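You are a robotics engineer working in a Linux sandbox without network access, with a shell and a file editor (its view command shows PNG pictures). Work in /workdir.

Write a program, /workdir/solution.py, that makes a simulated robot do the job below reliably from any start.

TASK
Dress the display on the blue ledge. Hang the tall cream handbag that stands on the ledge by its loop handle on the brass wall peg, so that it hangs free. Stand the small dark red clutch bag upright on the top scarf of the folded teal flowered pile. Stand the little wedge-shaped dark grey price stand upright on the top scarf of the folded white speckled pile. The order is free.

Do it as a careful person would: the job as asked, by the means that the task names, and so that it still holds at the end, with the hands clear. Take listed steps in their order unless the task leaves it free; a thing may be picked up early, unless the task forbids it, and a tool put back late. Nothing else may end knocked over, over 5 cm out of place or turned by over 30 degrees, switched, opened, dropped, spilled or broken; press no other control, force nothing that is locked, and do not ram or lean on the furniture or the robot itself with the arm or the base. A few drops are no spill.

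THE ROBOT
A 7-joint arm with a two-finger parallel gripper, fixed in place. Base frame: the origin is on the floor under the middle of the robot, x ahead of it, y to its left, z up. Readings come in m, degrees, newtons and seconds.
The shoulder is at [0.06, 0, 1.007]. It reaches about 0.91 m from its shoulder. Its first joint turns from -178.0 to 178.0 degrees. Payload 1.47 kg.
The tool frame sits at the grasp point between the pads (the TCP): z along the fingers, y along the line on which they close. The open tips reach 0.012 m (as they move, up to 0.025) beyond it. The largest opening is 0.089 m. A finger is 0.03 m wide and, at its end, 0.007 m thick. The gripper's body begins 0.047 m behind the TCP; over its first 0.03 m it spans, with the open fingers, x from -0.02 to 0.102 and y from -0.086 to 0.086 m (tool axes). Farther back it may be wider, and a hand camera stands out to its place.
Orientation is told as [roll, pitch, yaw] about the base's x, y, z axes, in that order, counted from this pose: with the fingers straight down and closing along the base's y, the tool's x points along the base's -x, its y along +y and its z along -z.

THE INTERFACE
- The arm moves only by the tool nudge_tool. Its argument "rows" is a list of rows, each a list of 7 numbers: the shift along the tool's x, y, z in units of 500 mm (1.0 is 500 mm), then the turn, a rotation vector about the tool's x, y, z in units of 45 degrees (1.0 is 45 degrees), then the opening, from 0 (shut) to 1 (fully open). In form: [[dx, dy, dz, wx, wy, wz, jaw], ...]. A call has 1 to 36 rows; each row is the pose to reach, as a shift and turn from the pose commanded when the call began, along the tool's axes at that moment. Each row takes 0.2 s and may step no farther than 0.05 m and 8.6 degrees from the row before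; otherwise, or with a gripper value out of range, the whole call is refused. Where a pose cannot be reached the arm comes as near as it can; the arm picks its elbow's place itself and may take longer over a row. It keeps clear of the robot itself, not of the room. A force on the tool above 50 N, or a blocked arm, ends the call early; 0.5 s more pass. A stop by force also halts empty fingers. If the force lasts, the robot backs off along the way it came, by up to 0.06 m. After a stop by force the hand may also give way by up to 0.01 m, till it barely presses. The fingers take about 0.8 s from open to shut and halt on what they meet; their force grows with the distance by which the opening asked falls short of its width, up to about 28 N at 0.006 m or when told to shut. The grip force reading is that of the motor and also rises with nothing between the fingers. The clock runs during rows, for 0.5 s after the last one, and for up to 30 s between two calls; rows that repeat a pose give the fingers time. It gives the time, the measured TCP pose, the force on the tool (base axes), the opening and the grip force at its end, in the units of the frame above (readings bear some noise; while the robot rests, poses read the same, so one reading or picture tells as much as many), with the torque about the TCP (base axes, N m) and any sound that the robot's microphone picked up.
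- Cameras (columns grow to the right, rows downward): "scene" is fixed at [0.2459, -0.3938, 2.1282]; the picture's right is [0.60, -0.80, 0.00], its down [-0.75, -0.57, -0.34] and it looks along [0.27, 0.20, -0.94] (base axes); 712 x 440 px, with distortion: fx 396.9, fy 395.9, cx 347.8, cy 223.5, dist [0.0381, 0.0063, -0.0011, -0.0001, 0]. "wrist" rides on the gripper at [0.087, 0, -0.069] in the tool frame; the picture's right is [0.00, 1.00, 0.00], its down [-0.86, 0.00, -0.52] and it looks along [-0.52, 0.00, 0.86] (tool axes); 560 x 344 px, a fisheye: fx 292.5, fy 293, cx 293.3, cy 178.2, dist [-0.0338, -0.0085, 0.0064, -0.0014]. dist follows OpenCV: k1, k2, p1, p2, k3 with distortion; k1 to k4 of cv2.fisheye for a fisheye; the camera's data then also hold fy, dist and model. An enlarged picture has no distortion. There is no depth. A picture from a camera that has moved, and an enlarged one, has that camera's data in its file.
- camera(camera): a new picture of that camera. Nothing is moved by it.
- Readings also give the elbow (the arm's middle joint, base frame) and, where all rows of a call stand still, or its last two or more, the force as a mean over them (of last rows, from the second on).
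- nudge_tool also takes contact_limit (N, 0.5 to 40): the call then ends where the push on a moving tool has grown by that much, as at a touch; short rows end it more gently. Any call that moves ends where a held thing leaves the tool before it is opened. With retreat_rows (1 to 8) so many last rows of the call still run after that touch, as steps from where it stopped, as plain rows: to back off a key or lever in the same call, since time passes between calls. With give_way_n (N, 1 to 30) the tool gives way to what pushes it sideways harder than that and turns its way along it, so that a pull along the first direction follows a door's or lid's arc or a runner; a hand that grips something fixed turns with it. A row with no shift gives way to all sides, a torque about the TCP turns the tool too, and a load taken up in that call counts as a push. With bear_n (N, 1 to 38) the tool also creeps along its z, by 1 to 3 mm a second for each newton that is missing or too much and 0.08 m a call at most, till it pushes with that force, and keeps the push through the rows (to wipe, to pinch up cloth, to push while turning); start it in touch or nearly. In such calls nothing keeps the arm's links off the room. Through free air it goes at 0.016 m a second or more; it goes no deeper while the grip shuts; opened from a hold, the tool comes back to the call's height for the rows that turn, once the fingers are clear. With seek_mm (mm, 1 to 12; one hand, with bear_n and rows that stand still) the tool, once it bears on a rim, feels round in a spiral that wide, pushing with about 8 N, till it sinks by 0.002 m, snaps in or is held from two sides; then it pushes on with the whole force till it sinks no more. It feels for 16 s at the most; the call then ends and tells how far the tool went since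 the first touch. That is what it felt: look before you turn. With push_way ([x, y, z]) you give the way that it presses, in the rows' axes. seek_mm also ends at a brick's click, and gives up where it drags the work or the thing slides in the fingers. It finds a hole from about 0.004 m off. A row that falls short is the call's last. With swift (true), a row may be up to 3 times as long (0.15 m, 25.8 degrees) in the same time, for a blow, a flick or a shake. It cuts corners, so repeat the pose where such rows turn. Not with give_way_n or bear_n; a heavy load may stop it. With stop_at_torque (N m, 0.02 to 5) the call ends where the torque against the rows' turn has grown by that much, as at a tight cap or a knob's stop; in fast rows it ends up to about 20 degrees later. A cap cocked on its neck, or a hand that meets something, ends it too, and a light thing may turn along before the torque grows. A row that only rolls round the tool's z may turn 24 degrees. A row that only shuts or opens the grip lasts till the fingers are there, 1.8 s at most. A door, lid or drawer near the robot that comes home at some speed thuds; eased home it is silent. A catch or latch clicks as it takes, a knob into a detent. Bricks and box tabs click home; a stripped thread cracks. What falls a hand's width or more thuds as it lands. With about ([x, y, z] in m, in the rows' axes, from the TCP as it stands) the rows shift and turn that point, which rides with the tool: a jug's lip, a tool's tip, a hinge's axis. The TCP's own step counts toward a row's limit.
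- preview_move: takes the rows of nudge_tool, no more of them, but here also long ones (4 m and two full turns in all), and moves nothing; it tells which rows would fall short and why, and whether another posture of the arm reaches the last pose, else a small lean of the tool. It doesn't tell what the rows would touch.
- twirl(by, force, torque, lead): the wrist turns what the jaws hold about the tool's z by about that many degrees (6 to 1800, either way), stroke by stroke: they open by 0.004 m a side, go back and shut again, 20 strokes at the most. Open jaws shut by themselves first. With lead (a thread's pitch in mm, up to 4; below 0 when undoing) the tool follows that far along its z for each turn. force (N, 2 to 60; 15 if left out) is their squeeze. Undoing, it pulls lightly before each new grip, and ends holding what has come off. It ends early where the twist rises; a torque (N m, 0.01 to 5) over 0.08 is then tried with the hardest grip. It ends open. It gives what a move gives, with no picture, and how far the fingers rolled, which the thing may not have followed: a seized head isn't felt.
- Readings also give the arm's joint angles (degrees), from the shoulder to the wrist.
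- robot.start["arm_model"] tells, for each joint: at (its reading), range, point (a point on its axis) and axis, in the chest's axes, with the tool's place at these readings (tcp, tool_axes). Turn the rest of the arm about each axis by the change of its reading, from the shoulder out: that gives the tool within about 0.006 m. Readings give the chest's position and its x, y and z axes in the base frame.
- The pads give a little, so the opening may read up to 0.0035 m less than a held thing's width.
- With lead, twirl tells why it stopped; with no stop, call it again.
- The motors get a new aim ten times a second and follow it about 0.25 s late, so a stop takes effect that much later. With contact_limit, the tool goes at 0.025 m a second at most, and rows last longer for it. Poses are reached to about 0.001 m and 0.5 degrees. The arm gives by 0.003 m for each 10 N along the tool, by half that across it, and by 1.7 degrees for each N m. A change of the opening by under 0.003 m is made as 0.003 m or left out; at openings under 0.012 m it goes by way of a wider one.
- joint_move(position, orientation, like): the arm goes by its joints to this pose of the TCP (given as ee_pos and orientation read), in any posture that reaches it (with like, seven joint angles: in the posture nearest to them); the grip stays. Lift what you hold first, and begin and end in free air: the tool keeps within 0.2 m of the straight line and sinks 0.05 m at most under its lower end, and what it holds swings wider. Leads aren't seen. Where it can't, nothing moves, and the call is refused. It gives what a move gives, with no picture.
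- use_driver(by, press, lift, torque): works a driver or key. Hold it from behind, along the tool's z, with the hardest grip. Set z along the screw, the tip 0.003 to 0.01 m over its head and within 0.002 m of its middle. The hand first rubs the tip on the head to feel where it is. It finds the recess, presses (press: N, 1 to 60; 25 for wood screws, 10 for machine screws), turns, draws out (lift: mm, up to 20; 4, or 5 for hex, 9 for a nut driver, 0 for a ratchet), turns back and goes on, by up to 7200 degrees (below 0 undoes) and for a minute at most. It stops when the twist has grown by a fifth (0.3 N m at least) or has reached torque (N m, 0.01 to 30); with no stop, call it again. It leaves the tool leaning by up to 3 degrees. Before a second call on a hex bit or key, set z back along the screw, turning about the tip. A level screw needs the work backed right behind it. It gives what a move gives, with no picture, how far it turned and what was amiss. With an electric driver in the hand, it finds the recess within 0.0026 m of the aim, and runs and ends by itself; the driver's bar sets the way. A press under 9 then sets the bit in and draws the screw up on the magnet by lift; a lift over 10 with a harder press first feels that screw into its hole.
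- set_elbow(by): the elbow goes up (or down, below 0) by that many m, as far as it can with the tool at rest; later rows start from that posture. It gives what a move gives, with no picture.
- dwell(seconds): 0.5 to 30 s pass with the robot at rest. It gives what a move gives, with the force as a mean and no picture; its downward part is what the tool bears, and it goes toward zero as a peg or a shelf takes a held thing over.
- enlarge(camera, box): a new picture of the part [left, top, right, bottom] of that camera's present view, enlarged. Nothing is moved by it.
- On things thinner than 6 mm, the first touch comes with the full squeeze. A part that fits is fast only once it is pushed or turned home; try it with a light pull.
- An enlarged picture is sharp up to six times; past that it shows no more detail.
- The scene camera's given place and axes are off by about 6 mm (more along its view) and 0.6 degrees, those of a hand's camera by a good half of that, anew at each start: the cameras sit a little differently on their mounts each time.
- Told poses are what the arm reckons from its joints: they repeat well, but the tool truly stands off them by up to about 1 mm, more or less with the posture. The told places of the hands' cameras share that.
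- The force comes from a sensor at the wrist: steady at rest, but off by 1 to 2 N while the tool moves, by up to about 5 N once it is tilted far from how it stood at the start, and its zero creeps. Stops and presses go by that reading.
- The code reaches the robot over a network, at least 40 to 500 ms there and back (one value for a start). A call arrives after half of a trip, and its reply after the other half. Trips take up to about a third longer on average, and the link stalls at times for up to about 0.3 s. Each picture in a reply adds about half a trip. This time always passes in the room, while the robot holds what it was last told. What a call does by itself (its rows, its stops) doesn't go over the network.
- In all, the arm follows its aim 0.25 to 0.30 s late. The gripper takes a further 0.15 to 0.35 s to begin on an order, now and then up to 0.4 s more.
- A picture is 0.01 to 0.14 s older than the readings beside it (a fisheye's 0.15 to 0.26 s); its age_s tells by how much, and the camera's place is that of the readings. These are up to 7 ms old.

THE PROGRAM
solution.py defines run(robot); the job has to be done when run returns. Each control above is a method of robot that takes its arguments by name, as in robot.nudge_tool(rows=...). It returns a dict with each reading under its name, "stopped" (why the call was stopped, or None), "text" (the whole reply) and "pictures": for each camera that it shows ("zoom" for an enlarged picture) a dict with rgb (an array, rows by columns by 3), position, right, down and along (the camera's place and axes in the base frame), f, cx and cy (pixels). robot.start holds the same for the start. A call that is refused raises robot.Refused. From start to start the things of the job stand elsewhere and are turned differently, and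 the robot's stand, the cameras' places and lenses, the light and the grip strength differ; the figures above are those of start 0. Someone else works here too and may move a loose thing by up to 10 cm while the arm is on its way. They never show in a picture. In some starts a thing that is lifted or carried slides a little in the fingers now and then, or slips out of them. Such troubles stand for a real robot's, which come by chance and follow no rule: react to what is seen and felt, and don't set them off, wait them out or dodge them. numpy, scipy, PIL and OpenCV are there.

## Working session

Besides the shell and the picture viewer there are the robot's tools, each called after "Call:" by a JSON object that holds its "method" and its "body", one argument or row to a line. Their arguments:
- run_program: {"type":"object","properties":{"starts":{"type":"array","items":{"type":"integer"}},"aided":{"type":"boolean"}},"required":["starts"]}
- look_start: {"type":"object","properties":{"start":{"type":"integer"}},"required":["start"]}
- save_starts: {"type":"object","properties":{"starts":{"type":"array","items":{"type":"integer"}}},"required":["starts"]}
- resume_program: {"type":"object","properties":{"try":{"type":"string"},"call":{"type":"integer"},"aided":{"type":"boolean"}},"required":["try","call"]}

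Start 0 reads:
clock: 0.0
ee_pos: [0.3182, 0.0368, 1.3496]
orientation: [-0.1, 0.1, 0.0]
ft_force: [0.0, 0.0, 0.0]
moment: [0.0, 0.0, 0.0]
opening: 0.0889
grasp_force: 0.1
joint angles: [98.8, -25.6, -41.8, 55.9, -26.9, 140.7, -141.6]
elbow: [0.109, -0.0849, 1.2878]
chest position: [-0.0, 0.0002, 1.0071]
chest axes: [[1.0, 0.0, 0.0], [0.0, 1.0, 0.0], [0.0, 0.0, 1.0]]
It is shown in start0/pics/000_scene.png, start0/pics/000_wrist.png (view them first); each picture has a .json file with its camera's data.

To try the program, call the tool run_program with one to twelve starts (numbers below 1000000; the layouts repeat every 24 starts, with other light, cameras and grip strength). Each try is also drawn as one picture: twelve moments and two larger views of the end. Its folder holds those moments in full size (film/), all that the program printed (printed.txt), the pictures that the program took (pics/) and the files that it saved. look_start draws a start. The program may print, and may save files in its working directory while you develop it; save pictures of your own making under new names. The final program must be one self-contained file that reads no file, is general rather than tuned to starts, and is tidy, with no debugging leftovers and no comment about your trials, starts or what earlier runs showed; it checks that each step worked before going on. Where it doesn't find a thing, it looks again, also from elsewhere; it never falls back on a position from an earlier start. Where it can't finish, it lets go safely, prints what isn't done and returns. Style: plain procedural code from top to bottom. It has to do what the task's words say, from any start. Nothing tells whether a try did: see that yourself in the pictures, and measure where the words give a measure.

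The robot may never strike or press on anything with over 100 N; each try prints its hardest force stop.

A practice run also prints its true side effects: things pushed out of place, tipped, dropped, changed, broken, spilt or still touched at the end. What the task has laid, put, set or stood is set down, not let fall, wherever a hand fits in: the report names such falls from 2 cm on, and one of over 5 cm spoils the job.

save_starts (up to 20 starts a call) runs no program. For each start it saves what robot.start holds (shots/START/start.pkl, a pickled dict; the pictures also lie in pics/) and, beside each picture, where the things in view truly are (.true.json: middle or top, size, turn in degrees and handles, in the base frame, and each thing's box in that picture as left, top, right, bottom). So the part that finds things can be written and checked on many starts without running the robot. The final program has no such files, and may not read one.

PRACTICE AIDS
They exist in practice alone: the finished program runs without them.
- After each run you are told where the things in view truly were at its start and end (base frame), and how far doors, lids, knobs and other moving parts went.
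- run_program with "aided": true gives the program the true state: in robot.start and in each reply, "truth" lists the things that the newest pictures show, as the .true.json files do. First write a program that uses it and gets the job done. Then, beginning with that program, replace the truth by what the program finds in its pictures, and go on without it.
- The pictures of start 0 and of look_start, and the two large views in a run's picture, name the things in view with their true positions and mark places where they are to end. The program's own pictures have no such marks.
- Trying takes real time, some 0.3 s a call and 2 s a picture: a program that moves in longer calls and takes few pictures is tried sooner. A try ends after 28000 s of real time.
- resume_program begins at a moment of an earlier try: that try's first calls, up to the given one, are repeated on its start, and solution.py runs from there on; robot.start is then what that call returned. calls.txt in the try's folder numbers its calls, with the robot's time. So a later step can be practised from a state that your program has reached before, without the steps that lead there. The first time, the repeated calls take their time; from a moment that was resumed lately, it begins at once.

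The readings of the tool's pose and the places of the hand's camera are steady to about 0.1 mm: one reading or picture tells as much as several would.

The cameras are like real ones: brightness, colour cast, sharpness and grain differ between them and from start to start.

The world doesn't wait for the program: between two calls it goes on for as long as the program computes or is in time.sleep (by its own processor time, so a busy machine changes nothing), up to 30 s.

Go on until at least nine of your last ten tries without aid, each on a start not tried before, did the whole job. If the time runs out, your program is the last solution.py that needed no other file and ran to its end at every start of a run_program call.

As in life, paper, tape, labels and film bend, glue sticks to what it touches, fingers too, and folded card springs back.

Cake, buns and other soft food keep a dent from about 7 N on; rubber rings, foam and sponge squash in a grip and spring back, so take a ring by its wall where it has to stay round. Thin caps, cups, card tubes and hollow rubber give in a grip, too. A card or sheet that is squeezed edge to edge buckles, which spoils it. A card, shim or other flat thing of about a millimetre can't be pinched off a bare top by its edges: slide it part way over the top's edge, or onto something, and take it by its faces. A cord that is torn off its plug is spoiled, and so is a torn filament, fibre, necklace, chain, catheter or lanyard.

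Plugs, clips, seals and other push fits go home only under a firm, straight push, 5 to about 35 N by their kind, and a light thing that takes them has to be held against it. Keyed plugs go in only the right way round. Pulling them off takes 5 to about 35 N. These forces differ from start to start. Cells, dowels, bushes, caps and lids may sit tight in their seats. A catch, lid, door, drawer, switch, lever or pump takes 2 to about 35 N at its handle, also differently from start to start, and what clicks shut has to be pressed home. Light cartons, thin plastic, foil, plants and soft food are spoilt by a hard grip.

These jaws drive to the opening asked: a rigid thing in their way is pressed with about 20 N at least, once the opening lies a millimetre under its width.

```bash
cd /workdir && ls -laR . | head -50 && cat start0/pics/*.json; nproc; free -g; python3 -c "import cv2, scipy, numpy, sys; print(cv2.__version__, scipy.__version__, numpy.__version__, sys.version)"; pip list 2>/dev/null
```

```text
.:
total 16
drwxr-xr-x  4 agent agent 4096 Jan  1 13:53 .
drwxr-xr-x 22 root  root  4096 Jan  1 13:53 ..
drwxr-xr-x  2 agent agent 4096 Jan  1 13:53 pics
drwxr-xr-x  3 agent agent 4096 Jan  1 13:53 start0

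./pics:
total 8
drwxr-xr-x 2 agent agent 4096 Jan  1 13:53 .
drwxr-xr-x 4 agent agent 4096 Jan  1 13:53 ..

./start0:
total 12
drwxr-xr-x 3 agent agent 4096 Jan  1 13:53 .
drwxr-xr-x 4 agent agent 4096 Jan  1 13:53 ..
drwxr-xr-x 2 agent agent 4096 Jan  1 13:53 pics

./start0/pics:
total 840
drwxr-xr-x 2 agent agent   4096 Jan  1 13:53 .
drwxr-xr-x 3 agent agent   4096 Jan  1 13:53 ..
-rw-r--r-- 1 agent agent    278 Jan  1  1970 000_scene.json
-rw-r--r-- 1 agent agent 541730 Jan  1  1970 000_scene.png
-rw-r--r-- 1 agent agent    271 Jan  1  1970 000_wrist.json
-rw-r--r-- 1 agent agent 296878 Jan  1  1970 000_wrist.png
{"position": [0.2459, -0.3938, 2.1282], "right": [0.6047, -0.7965, 0.0], "down": [-0.7496, -0.5691, -0.3378], "along": [0.2691, 0.2043, -0.9412], "f": 396.9, "cx": 347.8, "cy": 223.5, "fy": 395.9, "dist": [0.0381, 0.0063, -0.0011, -0.0001, 0], "model": "radial", "age_s": 0.099}{"position": [0.2319, 0.0367, 1.4202], "right": [-0.0023, 1.0, 0.0013], "down": [0.856, 0.0013, 0.5169], "along": [0.5169, 0.0024, -0.856], "f": 292.5, "cx": 293.3, "cy": 178.2, "fy": 293.0, "dist": [-0.0338, -0.0085, 0.0064, -0.0014], "model": "fisheye", "age_s": 0.195}2
               total        used        free      shared  buff/cache   available
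Mem:               3           0           3           0           0           3
Swap:              0           0           0
4.12.0 1.16.1 2.3.5 3.13.15 (main, Aug  5 2026, 12:25:43) [GCC 15.3.0]
```

View /workdir/start0/pics/000_scene.png

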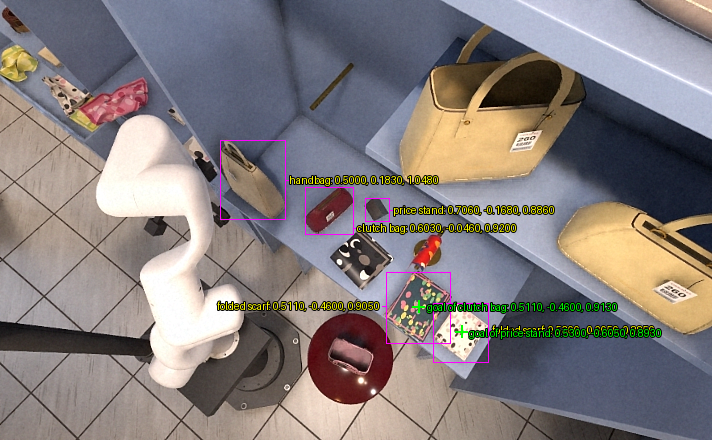

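View /workdir/start0/pics/000_wrist.png

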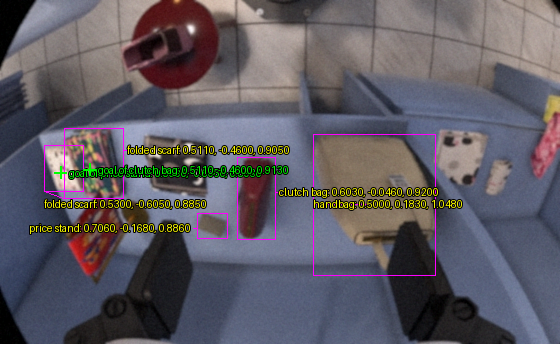

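Call:
{"method": "save_starts", "body": {
  "starts": [0,1,2,3,4,5,6,7,8,9,10,11,12,13,14,15,16,17,18,19]
}}

```text
shots/0: start.pkl, pics/000_scene.true.json, pics/000_wrist.true.json
shots/1: start.pkl, pics/000_scene.true.json, pics/000_wrist.true.json
shots/2: start.pkl, pics/000_scene.true.json, pics/000_wrist.true.json
shots/3: start.pkl, pics/000_scene.true.json, pics/000_wrist.true.json
shots/4: start.pkl, pics/000_scene.true.json, pics/000_wrist.true.json
shots/5: start.pkl, pics/000_scene.true.json, pics/000_wrist.true.json
shots/6: start.pkl, pics/000_scene.true.json, pics/000_wrist.true.json
shots/7: start.pkl, pics/000_scene.true.json, pics/000_wrist.true.json
shots/8: start.pkl, pics/000_scene.true.json, pics/000_wrist.true.json
shots/9: start.pkl, pics/000_scene.true.json, pics/000_wrist.true.json
shots/10: start.pkl, pics/000_scene.true.json, pics/000_wrist.true.json
shots/11: start.pkl, pics/000_scene.true.json, pics/000_wrist.true.json
shots/12: start.pkl, pics/000_scene.true.json, pics/000_wrist.true.json
shots/13: start.pkl, pics/000_scene.true.json, pics/000_wrist.true.json
shots/14: start.pkl, pics/000_scene.true.json, pics/000_wrist.true.json
shots/15: start.pkl, pics/000_scene.true.json, pics/000_wrist.true.json
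shots/16: start.pkl, pics/000_scene.true.json, pics/000_wrist.true.json
shots/17: start.pkl, pics/000_scene.true.json, pics/000_wrist.true.json
shots/18: start.pkl, pics/000_scene.true.json, pics/000_wrist.true.json
shots/19: start.pkl, pics/000_scene.true.json, pics/000_wrist.true.json
```

Call:
{"method": "look_start", "body": {
  "start": 1
}}

```text
clock: 0.0
ee_pos: [0.3021, 0.1055, 1.3497]
orientation: [-0.1, -0.1, 0.0]
ft_force: [0.0, 0.0, 0.0]
moment: [0.0, 0.0, 0.0]
opening: 0.089
grasp_force: 0.0
joint angles: [68.7, -14.2, -28.5, 57.8, -9.6, 134.3, -145.8]
elbow: [0.0731, -0.034, 1.3021]
chest position: [0.0001, -0.0, 1.0069]
chest axes: [[1.0, 0.0, 0.0], [0.0, 1.0, 0.0], [0.0, 0.0, 1.0]]
pictures: runs/002_start1/pics/000_scene.png, runs/002_start1/pics/000_wrist.png
```

```bash
cd /workdir && ls shots/0 shots/0/pics && cat shots/0/pics/000_scene.true.json && echo && cat shots/0/pics/000_wrist.true.json && python3 -c "
import pickle
d=pickle.load(open('shots/0/start.pkl','rb'))
for k,v in d.items():
    if k=='pictures':
        for c,p in v.items():
            print(c,{a:(b if a!='rgb' else b.shape) for a,b in p.items()})
    else: print(k,repr(v))
"
```

```text
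shots/0:
pics
start.pkl

shots/0/pics:
000_scene.json
000_scene.png
000_scene.true.json
000_wrist.json
000_wrist.png
000_wrist.true.json
{"time_s": 0.0, "things": [{"name": "handbag", "centre": [0.5, 0.183, 1.048], "size": [0.192, 0.077, 0.356], "yaw": -91.0, "tilt": 0, "foot_top_z": [0.87, 1.226], "box": [220, 140, 285, 219]}, {"name": "brass scarf peg", "top": [0.76, 0.05, 1.28], "size": [0.14, 0.014], "yaw": 0.0}, {"name": "price stand", "centre": [0.706, -0.168, 0.886], "size": [0.066, 0.06, 0.032], "yaw": 66.0, "tilt": 0, "foot_top_z": [0.87, 0.902], "box": [365, 198, 389, 221]}, {"name": "folded scarf", "centre": [0.53, -0.605, 0.885], "size": [0.13, 0.11, 0.01], "yaw": -2.0, "tilt": 0, "foot_top_z": [0.88, 0.89], "box": [433, 303, 488, 362]}, {"name": "clutch bag", "centre": [0.603, -0.046, 0.92], "size": [0.173, 0.067, 0.1], "yaw": -10.0, "tilt": 0, "foot_top_z": [0.87, 0.97], "box": [305, 187, 353, 234]}, {"name": "folded scarf", "centre": [0.511, -0.46, 0.905], "size": [0.17, 0.13, 0.01], "yaw": 4.0, "tilt": 0, "foot_top_z": [0.9, 0.91], "box": [386, 272, 450, 343]}]}
{"time_s": 0.0, "things": [{"name": "handbag", "centre": [0.5, 0.183, 1.048], "size": [0.192, 0.077, 0.356], "yaw": -91.0, "tilt": 0, "foot_top_z": [0.87, 1.226], "box": [313, 134, 435, 275]}, {"name": "brass scarf peg", "top": [0.76, 0.05, 1.28], "size": [0.14, 0.014], "yaw": 0.0}, {"name": "price stand", "centre": [0.706, -0.168, 0.886], "size": [0.066, 0.06, 0.032], "yaw": 66.0, "tilt": 0, "foot_top_z": [0.87, 0.902], "box": [197, 213, 227, 238]}, {"name": "folded scarf", "centre": [0.53, -0.605, 0.885], "size": [0.13, 0.11, 0.01], "yaw": -2.0, "tilt": 0, "foot_top_z": [0.88, 0.89], "box": [44, 145, 83, 191]}, {"name": "clutch bag", "centre": [0.603, -0.046, 0.92], "size": [0.173, 0.067, 0.1],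 "yaw": -10.0, "tilt": 0, "foot_top_z": [0.87, 0.97], "box": [237, 157, 275, 239]}, {"name": "folded scarf", "centre": [0.511, -0.46, 0.905], "size": [0.17, 0.13, 0.01], "yaw": 4.0, "tilt": 0, "foot_top_z": [0.9, 0.91], "box": [64, 128, 123, 198]}]}stopped None
text 'clock: 0.0\nee_pos: [0.3182, 0.0368, 1.3496]\norientation: [-0.1, 0.1, 0.0]\nft_force: [0.0, 0.0, 0.0]\nmoment: [0.0, 0.0, 0.0]\nopening: 0.0889\ngrasp_force: 0.1\njoint angles: [98.8, -25.6, -41.8, 55.9, -26.9, 140.7, -141.6]\nelbow: [0.109, -0.0849, 1.2878]\nchest position: [-0.0, 0.0002, 1.0071]\nchest axes: [[1.0, 0.0, 0.0], [0.0, 1.0, 0.0], [0.0, 0.0, 1.0]]'
clock 0.0
ee_pos [0.3182, 0.0368, 1.3496]
orientation [-0.1, 0.1, 0.0]
ft_force [0.0, 0.0, 0.0]
moment [0.0, 0.0, 0.0]
opening 0.0889
grasp_force 0.1
joint angles [98.8, -25.6, -41.8, 55.9, -26.9, 140.7, -141.6]
elbow [0.109, -0.0849, 1.2878]
chest position [-0.0, 0.0002, 1.0071]
chest axes [[1.0, 0.0, 0.0], [0.0, 1.0, 0.0], [0.0, 0.0, 1.0]]
scene {'position': array([ 0.2459, -0.3938,  2.1282]), 'right': array([ 0.6047, -0.7965,  0.    ]), 'down': array([-0.7496, -0.5691, -0.3378]), 'along': array([ 0.2691,  0.2043, -0.9412]), 'f': 396.9, 'cx': 347.8, 'cy': 223.5, 'fy': 395.9, 'dist': array([ 0.0381,  0.0063, -0.0011, -0.0001,  0.    ]), 'model': 'radial', 'age_s': 0.099, 'rgb': (440, 712, 3)}
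wrist {'position': array([0.2319, 0.0367, 1.4202]), 'right': array([-0.0023,  1.    ,  0.0013]), 'down': array([0.856 , 0.0013, 0.5169]), 'along': array([ 0.5169,  0.0024, -0.856 ]), 'f': 292.5, 'cx': 293.3, 'cy': 178.2, 'fy': 293.0, 'dist': array([-0.0338, -0.0085,  0.0064, -0.0014]), 'model': 'fisheye', 'age_s': 0.195, 'rgb': (344, 560, 3)}
arm_model {'at': [98.79, -25.57, -41.81, 55.85, -26.95, 140.67, -141.57], 'range': [[-175.0, 175.0], [-116.0, 118.0], [-175.0, 175.0], [-3.0, 181.0], [-175.0, 175.0], [-95.0, 178.0], [-175.0, 175.0]], 'point': [[0.06, 0.0, 0.0], [0.06, 0.0, 0.0], [0.0793, -0.125, 0.2643], [0.1085, -0.0847, 0.2812], [0.2589, -0.0102, 0.5897], [0.2589, -0.0102, 0.5897], [0.3183, 0.037, 0.4925]], 'axis': [[0.0, 0.0, 1.0], [-0.9883, -0.1528, 0.0], [0.066, -0.4265, 0.9021], [-0.8285, 0.4805, 0.2877], [0.4973, 0.3948, 0.7725], [-0.6218, 0.7832, 0.0], [-0.0011, -0.001, -1.0]], 'slides': [False, False, False, False, False, False, False], 'tcp': [0.3181, 0.0368, 0.3428], 'tool_axes': [[-1.0, -0.0002, 0.0011], [-0.0002, 1.0, -0.001], [-0.0011, -0.001, -1.0]]}
```

View /workdir/runs/002_start1/pics/000_scene.png

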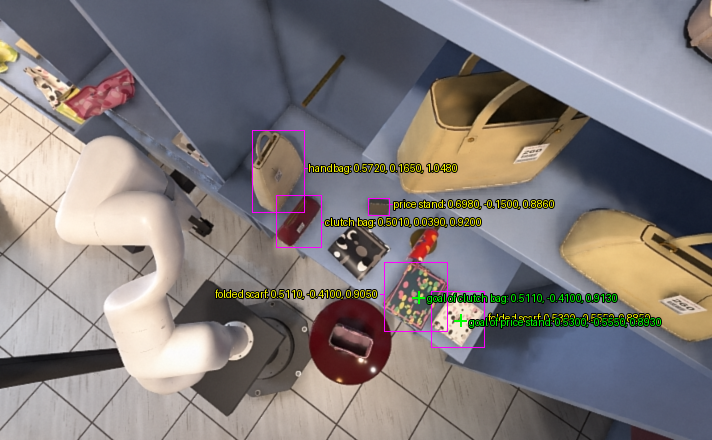

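Call:
{"method": "save_starts", "body": {
  "starts": [20,21,22,23,24,25,26,27,28,29,30,31,32,33,34,35,36,37,38,39]
}}

```text
shots/20: start.pkl, pics/000_scene.true.json, pics/000_wrist.true.json
shots/21: start.pkl, pics/000_scene.true.json, pics/000_wrist.true.json
shots/22: start.pkl, pics/000_scene.true.json, pics/000_wrist.true.json
shots/23: start.pkl, pics/000_scene.true.json, pics/000_wrist.true.json
shots/24: start.pkl, pics/000_scene.true.json, pics/000_wrist.true.json
shots/25: start.pkl, pics/000_scene.true.json, pics/000_wrist.true.json
shots/26: start.pkl, pics/000_scene.true.json, pics/000_wrist.true.json
shots/27: start.pkl, pics/000_scene.true.json, pics/000_wrist.true.json
shots/28: start.pkl, pics/000_scene.true.json, pics/000_wrist.true.json
shots/29: start.pkl, pics/000_scene.true.json, pics/000_wrist.true.json
shots/30: start.pkl, pics/000_scene.true.json, pics/000_wrist.true.json
shots/31: start.pkl, pics/000_scene.true.json, pics/000_wrist.true.json
shots/32: start.pkl, pics/000_scene.true.json, pics/000_wrist.true.json
shots/33: start.pkl, pics/000_scene.true.json, pics/000_wrist.true.json
shots/34: start.pkl, pics/000_scene.true.json, pics/000_wrist.true.json
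shots/35: start.pkl, pics/000_scene.true.json, pics/000_wrist.true.json
shots/36: start.pkl, pics/000_scene.true.json, pics/000_wrist.true.json
shots/37: start.pkl, pics/000_scene.true.json, pics/000_wrist.true.json
shots/38: start.pkl, pics/000_scene.true.json, pics/000_wrist.true.json
shots/39: start.pkl, pics/000_scene.true.json, pics/000_wrist.true.json
```

```bash
cd /workdir && cat > tab.py <<'E'
import json,pickle,sys,os
for s in range(40):
    if not os.path.exists(f'shots/{s}'): continue
    d=pickle.load(open(f'shots/{s}/start.pkl','rb'))
    t=json.load(open(f'shots/{s}/pics/000_scene.true.json'))['things']
    o=[]
    for th in sorted(t,key=lambda a:(a['name'],a['size'])):
        o.append('%s %s %s'%(th['name'][:5],th.get('centre',th.get('top')),th['yaw']))
    print(s,d['ee_pos'],d['chest position'][2],d['pictures']['scene']['position'],'|'.join(o))
print({(th['name'],tuple(th['size'])) for s in range(24) for th in json.load(open(f'shots/{s}/pics/000_scene.true.json'))['things']})
E
python3 tab.py
```

```text
0 [0.3182, 0.0368, 1.3496] 1.0071 [ 0.2459 -0.3938  2.1282] brass [0.76, 0.05, 1.28] 0.0|clutc [0.603, -0.046, 0.92] -10.0|folde [0.53, -0.605, 0.885] -2.0|folde [0.511, -0.46, 0.905] 4.0|handb [0.5, 0.183, 1.048] -91.0|price [0.706, -0.168, 0.886] 66.0
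1 [0.3021, 0.1055, 1.3497] 1.0069 [ 0.2986 -0.2929  2.1112] brass [0.76, 0.1, 1.28] 0.0|clutc [0.501, 0.039, 0.92] 1.0|folde [0.53, -0.555, 0.885] -2.0|folde [0.511, -0.41, 0.905] 4.0|handb [0.572, 0.165, 1.048] 8.0|price [0.698, -0.15, 0.886] 120.0
2 [0.1186, 0.2974, 1.3497] 1.007 [ 0.4236 -0.1315  2.0789] brass [0.502, 0.573, 1.28] 45.0|clutc [0.435, 0.291, 0.92] 43.0|folde [0.803, -0.053, 0.885] 43.0|folde [0.687, 0.036, 0.905] 49.0|handb [0.3, 0.44, 1.048] 15.0|price [0.609, 0.426, 0.886] 72.0
3 [0.282, -0.1522, 1.35] 1.007 [ 0.2719 -0.3403  2.1292] brass [0.76, 0.05, 1.28] 0.0|clutc [0.603, -0.096, 0.92] -8.0|folde [0.53, -0.605, 0.885] -2.0|folde [0.511, -0.46, 0.905] 4.0|handb [0.495, 0.131, 1.048] 60.0|price [0.773, -0.208, 0.886] -112.0
4 [0.2018, -0.2485, 1.3497] 1.0071 [ 0.2467 -0.266   2.077 ] brass [0.76, 0.1, 1.28] 0.0|clutc [0.54, -0.04, 0.92] 0.0|folde [0.53, -0.555, 0.885] -2.0|folde [0.511, -0.41, 0.905] 4.0|handb [0.574, 0.088, 1.048] -179.0|price [0.721, -0.113, 0.886] -120.0
5 [0.3189, -0.0305, 1.3499] 1.0069 [ 0.2913 -0.1575  2.1603] brass [0.76, 0.05, 1.28] 0.0|clutc [0.575, -0.034, 0.92] -99.0|folde [0.53, -0.605, 0.885] -2.0|folde [0.511, -0.46, 0.905] 4.0|handb [0.55, 0.178, 1.048] 96.0|price [0.688, -0.128, 0.886] 55.0
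6 [0.3198, 0.0247, 1.3499] 1.007 [ 0.3516 -0.5482  2.0968] brass [0.76, 0.05, 1.28] 0.0|clutc [0.505, -0.072, 0.92] -170.0|folde [0.53, -0.605, 0.885] -2.0|folde [0.511, -0.46, 0.905] 4.0|handb [0.502, 0.143, 1.048] 38.0|price [0.724, -0.17, 0.886] 63.0
7 [0.3168, -0.0472, 1.3501] 1.0069 [ 0.3775 -0.1104  2.1399] clutc [0.54, -0.04, 0.92] 0.0|folde [0.53, -0.555, 0.885] -2.0|folde [0.511, -0.41, 0.905] 4.0|handb [0.508, 0.148, 1.048] -40.0|price [0.775, -0.1, 0.886] -119.0
8 [0.3143, 0.0627, 1.3502] 1.007 [ 0.2226 -0.3817  2.1225] brass [0.71, 0.05, 1.28] 0.0|clutc [0.489, -0.081, 0.92] 4.0|folde [0.48, -0.605, 0.885] -2.0|folde [0.461, -0.46, 0.905] 4.0|handb [0.468, 0.17, 1.048] 9.0|price [0.614, -0.201, 0.886] 64.0
9 [0.1954, -0.254, 1.3497] 1.0071 [ 0.2063 -0.3653  2.1254] brass [0.76, 0.05, 1.28] 0.0|clutc [0.54, -0.09, 0.92] 0.0|folde [0.53, -0.605, 0.885] -2.0|folde [0.511, -0.46, 0.905] 4.0|handb [0.605, 0.176, 1.048] -94.0|price [0.771, -0.15, 0.886] 21.0
10 [0.3093, -0.0825, 1.3498] 1.007 [ 0.3061 -0.0689  2.118 ] brass [0.76, 0.1, 1.28] 0.0|clutc [0.54, -0.04, 0.92] 0.0|folde [0.53, -0.555, 0.885] -2.0|folde [0.511, -0.41, 0.905] 4.0|handb [0.498, 0.139, 1.048] -44.0|price [0.747, -0.153, 0.886] 118.0
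11 [0.2716, -0.1699, 1.3497] 1.007 [ 0.268  -0.5038  2.1122] brass [0.76, 0.0, 1.28] 0.0|clutc [0.54, -0.14, 0.92] 0.0|folde [0.53, -0.655, 0.885] -2.0|folde [0.511, -0.51, 0.905] 4.0|handb [0.575, 0.105, 1.048] 66.0|price [0.686, -0.223, 0.886] 20.0
12 [0.3281, 0.214, 1.349] 1.0071 [ 0.3122 -0.1594  2.1624] brass [0.76, 0.1, 1.28] 0.0|clutc [0.559, -0.015, 0.92] -158.0|folde [0.53, -0.555, 0.885] -2.0|folde [0.511, -0.41, 0.905] 4.0|handb [0.552, 0.215, 1.048] -111.0|price [0.692, -0.183, 0.886] -57.0
13 [0.289, -0.1386, 1.3501] 1.0071 [ 0.2183 -0.2828  2.1102] brass [0.76, 0.05, 1.28] 0.0|clutc [0.54, -0.09, 0.92] 0.0|folde [0.53, -0.605, 0.885] -2.0|folde [0.511, -0.46, 0.905] 4.0|handb [0.526, 0.114, 1.048] -111.0|price [0.728, -0.161, 0.886] 6.0
14 [0.3087, -0.0867, 1.35] 1.0069 [ 0.2358 -0.0403  2.1318] brass [0.71, 0.05, 1.28] 0.0|clutc [0.497, -0.054, 0.92] 1.0|folde [0.48, -0.605, 0.885] -2.0|folde [0.461, -0.46, 0.905] 4.0|handb [0.503, 0.148, 1.048] 128.0|price [0.732, -0.173, 0.886] -38.0
15 [0.2891, 0.1386, 1.35] 1.007 [-0.0166 -0.6045  1.8353] brass [0.81, 0.1, 1.28] 0.0|clutc [0.649, -0.042, 0.92] 7.0|folde [0.58, -0.555, 0.885] -2.0|folde [0.561, -0.41, 0.905] 4.0|handb [0.533, 0.184, 1.048] -96.0|price [0.771, -0.185, 0.886] 33.0
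16 [0.2157, -0.2364, 1.3497] 1.0069 [ 0.3319 -0.484   2.0993] brass [0.76, 0.0, 1.28] 0.0|clutc [0.54, -0.14, 0.92] 0.0|folde [0.53, -0.655, 0.885] -2.0|folde [0.511, -0.51, 0.905] 4.0|handb [0.501, -0.033, 1.048] 9.0|price [0.739, -0.265, 0.886] -140.0
17 [0.3169, -0.0489, 1.3498] 1.0069 [ 0.2583 -0.1864  2.1339] brass [0.76, 0.05, 1.28] 0.0|clutc [0.544, -0.068, 0.92] 151.0|folde [0.53, -0.605, 0.885] -2.0|folde [0.511, -0.46, 0.905] 4.0|handb [0.612, 0.135, 1.048] -71.0|price [0.793, -0.211, 0.886] -120.0
18 [0.3176, -0.0451, 1.3498] 1.0072 [ 0.2193 -0.3981  2.1174] brass [0.76, 0.05, 1.28] 0.0|clutc [0.54, -0.09, 0.92] 0.0|folde [0.53, -0.605, 0.885] -2.0|folde [0.511, -0.46, 0.905] 4.0|handb [0.47, 0.167, 1.048] 101.0|price [0.729, -0.175, 0.886] 154.0
19 [0.3198, 0.0074, 1.3504] 1.0072 [ 0.3018 -0.2564  2.0776] brass [0.81, 0.1, 1.28] 0.0|clutc [0.59, -0.04, 0.92] 0.0|folde [0.58, -0.555, 0.885] -2.0|folde [0.561, -0.41, 0.905] 4.0|handb [0.61, 0.108, 1.048] 172.0|price [0.829, -0.114, 0.886] -159.0
20 [0.3037, 0.1037, 1.35] 1.0072 [ 0.2502 -0.1411  2.0966] brass [0.81, 0.05, 1.28] 0.0|clutc [0.59, -0.09, 0.92] 0.0|folde [0.58, -0.605, 0.885] -2.0|folde [0.561, -0.46, 0.905] 4.0|handb [0.583, 0.101, 1.048] 78.0|price [0.745, -0.143, 0.886] -128.0
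21 [0.2846, 0.1458, 1.3499] 1.0071 [ 0.2884 -0.4133  2.1089] brass [0.76, 0.05, 1.28] 0.0|clutc [0.526, -0.064, 0.92] -172.0|folde [0.53, -0.605, 0.885] -2.0|folde [0.511, -0.46, 0.905] 4.0|handb [0.6, 0.118, 1.048] -150.0|price [0.72, -0.21, 0.886] 65.0
22 [0.272, 0.1687, 1.3716] 1.007 [ 0.2737 -0.1746  2.1141] brass [0.76, 0.1, 1.28] 0.0|clutc [0.54, -0.04, 0.92] 0.0|folde [0.53, -0.555, 0.885] -2.0|folde [0.511, -0.41, 0.905] 4.0|handb [0.597, 0.128, 1.048] -124.0|price [0.683, -0.081, 0.886] 58.0
23 [0.2613, -0.1861, 1.3495] 1.0069 [ 0.3295 -0.1911  2.1368] clutc [0.541, -0.097, 0.92] 1.0|folde [0.48, -0.605, 0.885] -2.0|folde [0.461, -0.46, 0.905] 4.0|handb [0.477, 0.085, 1.048] 41.0|price [0.694, -0.158, 0.886] -166.0|tote  [0.58, -0.35, 1.664] -49.0
24 [0.2696, -0.1732, 1.3499] 1.0071 [ 0.3012 -0.3513  2.152 ] brass [0.76, 0.05, 1.28] 0.0|clutc [0.603, -0.046, 0.92] -10.0|folde [0.53, -0.605, 0.885] -2.0|folde [0.511, -0.46, 0.905] 4.0|handb [0.5, 0.183, 1.048] -91.0|price [0.706, -0.168, 0.886] 66.0
25 [0.2577, -0.19, 1.3501] 1.0069 [0.3482 0.0131 2.1043] brass [0.76, 0.1, 1.28] 0.0|clutc [0.501, 0.039, 0.92] 1.0|folde [0.53, -0.555, 0.885] -2.0|folde [0.511, -0.41, 0.905] 4.0|handb [0.572, 0.165, 1.048] 8.0|price [0.698, -0.15, 0.886] 120.0
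26 [0.1996, 0.2511, 1.3493] 1.007 [0.4294 0.0843 2.1364] brass [0.502, 0.573, 1.28] 45.0|clutc [0.435, 0.291, 0.92] 43.0|folde [0.803, -0.053, 0.885] 43.0|folde [0.687, 0.036, 0.905] 49.0|handb [0.3, 0.44, 1.048] 15.0|price [0.609, 0.426, 0.886] 72.0
27 [0.2378, -0.2143, 1.3498] 1.0069 [ 0.2285 -0.3926  2.1085] brass [0.76, 0.05, 1.28] 0.0|clutc [0.603, -0.096, 0.92] -8.0|folde [0.53, -0.605, 0.885] -2.0|folde [0.511, -0.46, 0.905] 4.0|handb [0.495, 0.131, 1.048] 60.0|price [0.773, -0.208, 0.886] -112.0
28 [0.316, -0.0519, 1.3498] 1.0071 [ 0.2835 -0.4157  2.0647] brass [0.76, 0.1, 1.28] 0.0|clutc [0.54, -0.04, 0.92] 0.0|folde [0.53, -0.555, 0.885] -2.0|folde [0.511, -0.41, 0.905] 4.0|handb [0.574, 0.088, 1.048] -179.0|price [0.721, -0.113, 0.886] -120.0
29 [0.3165, 0.0502, 1.3496] 1.0069 [ 0.3261 -0.1908  2.1695] brass [0.76, 0.05, 1.28] 0.0|clutc [0.575, -0.034, 0.92] -99.0|folde [0.53, -0.605, 0.885] -2.0|folde [0.511, -0.46, 0.905] 4.0|handb [0.55, 0.178, 1.048] 96.0|price [0.688, -0.128, 0.886] 55.0
30 [0.2881, 0.1398, 1.3501] 1.007 [ 0.3698 -0.2238  2.1594] clutc [0.505, -0.072, 0.92] -170.0|folde [0.53, -0.605, 0.885] -2.0|folde [0.511, -0.46, 0.905] 4.0|handb [0.502, 0.143, 1.048] 38.0|price [0.724, -0.17, 0.886] 63.0
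31 [0.2681, -0.1753, 1.35] 1.0071 [ 0.1461 -0.6251  1.955 ] brass [0.76, 0.1, 1.28] 0.0|clutc [0.54, -0.04, 0.92] 0.0|folde [0.53, -0.555, 0.885] -2.0|folde [0.511, -0.41, 0.905] 4.0|handb [0.508, 0.148, 1.048] -40.0|price [0.775, -0.1, 0.886] -119.0
32 [0.2496, -0.201, 1.3497] 1.0069 [ 0.3301 -0.255   2.1617] clutc [0.489, -0.081, 0.92] 4.0|folde [0.48, -0.605, 0.885] -2.0|folde [0.461, -0.46, 0.905] 4.0|handb [0.468, 0.17, 1.048] 9.0|price [0.614, -0.201, 0.886] 64.0|tote  [0.58, -0.35, 1.664] -49.0
33 [0.2146, -0.2383, 1.3497] 1.0069 [ 0.2906 -0.0923  2.1574] brass [0.76, 0.05, 1.28] 0.0|clutc [0.54, -0.09, 0.92] 0.0|folde [0.53, -0.605, 0.885] -2.0|folde [0.511, -0.46, 0.905] 4.0|handb [0.605, 0.176, 1.048] -94.0|price [0.771, -0.15, 0.886] 21.0
34 [0.2081, -0.2434, 1.3501] 1.007 [ 0.1796 -0.0209  2.0742] brass [0.76, 0.1, 1.28] 0.0|clutc [0.54, -0.04, 0.92] 0.0|folde [0.53, -0.555, 0.885] -2.0|folde [0.511, -0.41, 0.905] 4.0|handb [0.498, 0.139, 1.048] -44.0|price [0.747, -0.153, 0.886] 118.0
35 [0.2958, 0.1224, 1.3498] 1.007 [ 0.3475 -0.3354  2.1623] brass [0.76, 0.0, 1.28] 0.0|clutc [0.54, -0.14, 0.92] 0.0|folde [0.53, -0.655, 0.885] -2.0|folde [0.511, -0.51, 0.905] 4.0|handb [0.575, 0.105, 1.048] 66.0|price [0.686, -0.223, 0.886] 20.0
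36 [0.2591, -0.1884, 1.35] 1.0071 [ 0.2058 -0.1823  2.1304] brass [0.76, 0.1, 1.28] 0.0|clutc [0.559, -0.015, 0.92] -158.0|folde [0.53, -0.555, 0.885] -2.0|folde [0.511, -0.41, 0.905] 4.0|handb [0.552, 0.215, 1.048] -111.0|price [0.692, -0.183, 0.886] -57.0
37 [0.1972, -0.2523, 1.3498] 1.0069 [ 0.3282 -0.1996  2.1471] brass [0.76, 0.05, 1.28] 0.0|clutc [0.54, -0.09, 0.92] 0.0|folde [0.53, -0.605, 0.885] -2.0|folde [0.511, -0.46, 0.905] 4.0|handb [0.526, 0.114, 1.048] -111.0|price [0.728, -0.161, 0.886] 6.0
38 [0.3205, -0.0004, 1.3501] 1.0071 [ 0.3218 -0.0737  2.1568] clutc [0.497, -0.054, 0.92] 1.0|folde [0.48, -0.605, 0.885] -2.0|folde [0.461, -0.46, 0.905] 4.0|handb [0.503, 0.148, 1.048] 128.0|price [0.732, -0.173, 0.886] -38.0
39 [0.3126, -0.0718, 1.35] 1.0069 [ 0.3315 -0.1296  2.1408] brass [0.81, 0.1, 1.28] 0.0|clutc [0.649, -0.042, 0.92] 7.0|folde [0.58, -0.555, 0.885] -2.0|folde [0.561, -0.41, 0.905] 4.0|handb [0.533, 0.184, 1.048] -96.0|price [0.771, -0.185, 0.886] 33.0
{('folded scarf', (0.17, 0.13, 0.01)), ('clutch bag', (0.173, 0.067, 0.1)), ('handbag', (0.192, 0.077, 0.356)), ('tote bag', (0.212, 0.091, 0.275)), ('folded scarf', (0.13, 0.11, 0.01)), ('brass scarf peg', (0.14, 0.014)), ('price stand', (0.066, 0.06, 0.032))}
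```

```bash
cd /workdir && cat > mont.py <<'E'
import sys,cv2,numpy as np
def mont(files,out,cols=3,scale=1.0):
    ims=[cv2.imread(f) for f in files]
    h=max(i.shape[0] for i in ims); w=max(i.shape[1] for i in ims)
    rows=(len(ims)+cols-1)//cols
    M=np.zeros((rows*h,cols*w,3),np.uint8)
    for k,(i,f) in enumerate(zip(ims,files)):
        i=i.copy()
        cv2.putText(i,f[-34:],(5,15),0,0.5,(0,255,0),1)
        M[k//cols*h:k//cols*h+i.shape[0],k%cols*w:k%cols*w+i.shape[1]]=i
    if scale!=1: M=cv2.resize(M,None,fx=scale,fy=scale,interpolation=cv2.INTER_AREA if scale<1 else cv2.INTER_CUBIC)
    cv2.imwrite(out,M)
if __name__=='__main__':
    mont(sys.argv[4:],sys.argv[1],int(sys.argv[2]),float(sys.argv[3]))
E
mkdir -p v; python3 mont.py v/a.png 3 0.9 shots/{2,3,5,7,8,15,16,23,31}/pics/000_scene.png;  python3 mont.py v/b.png 3 1 shots/{2,3,5,7,8,15,16,23,31}/pics/000_wrist.png
```

```text
(no output)
```

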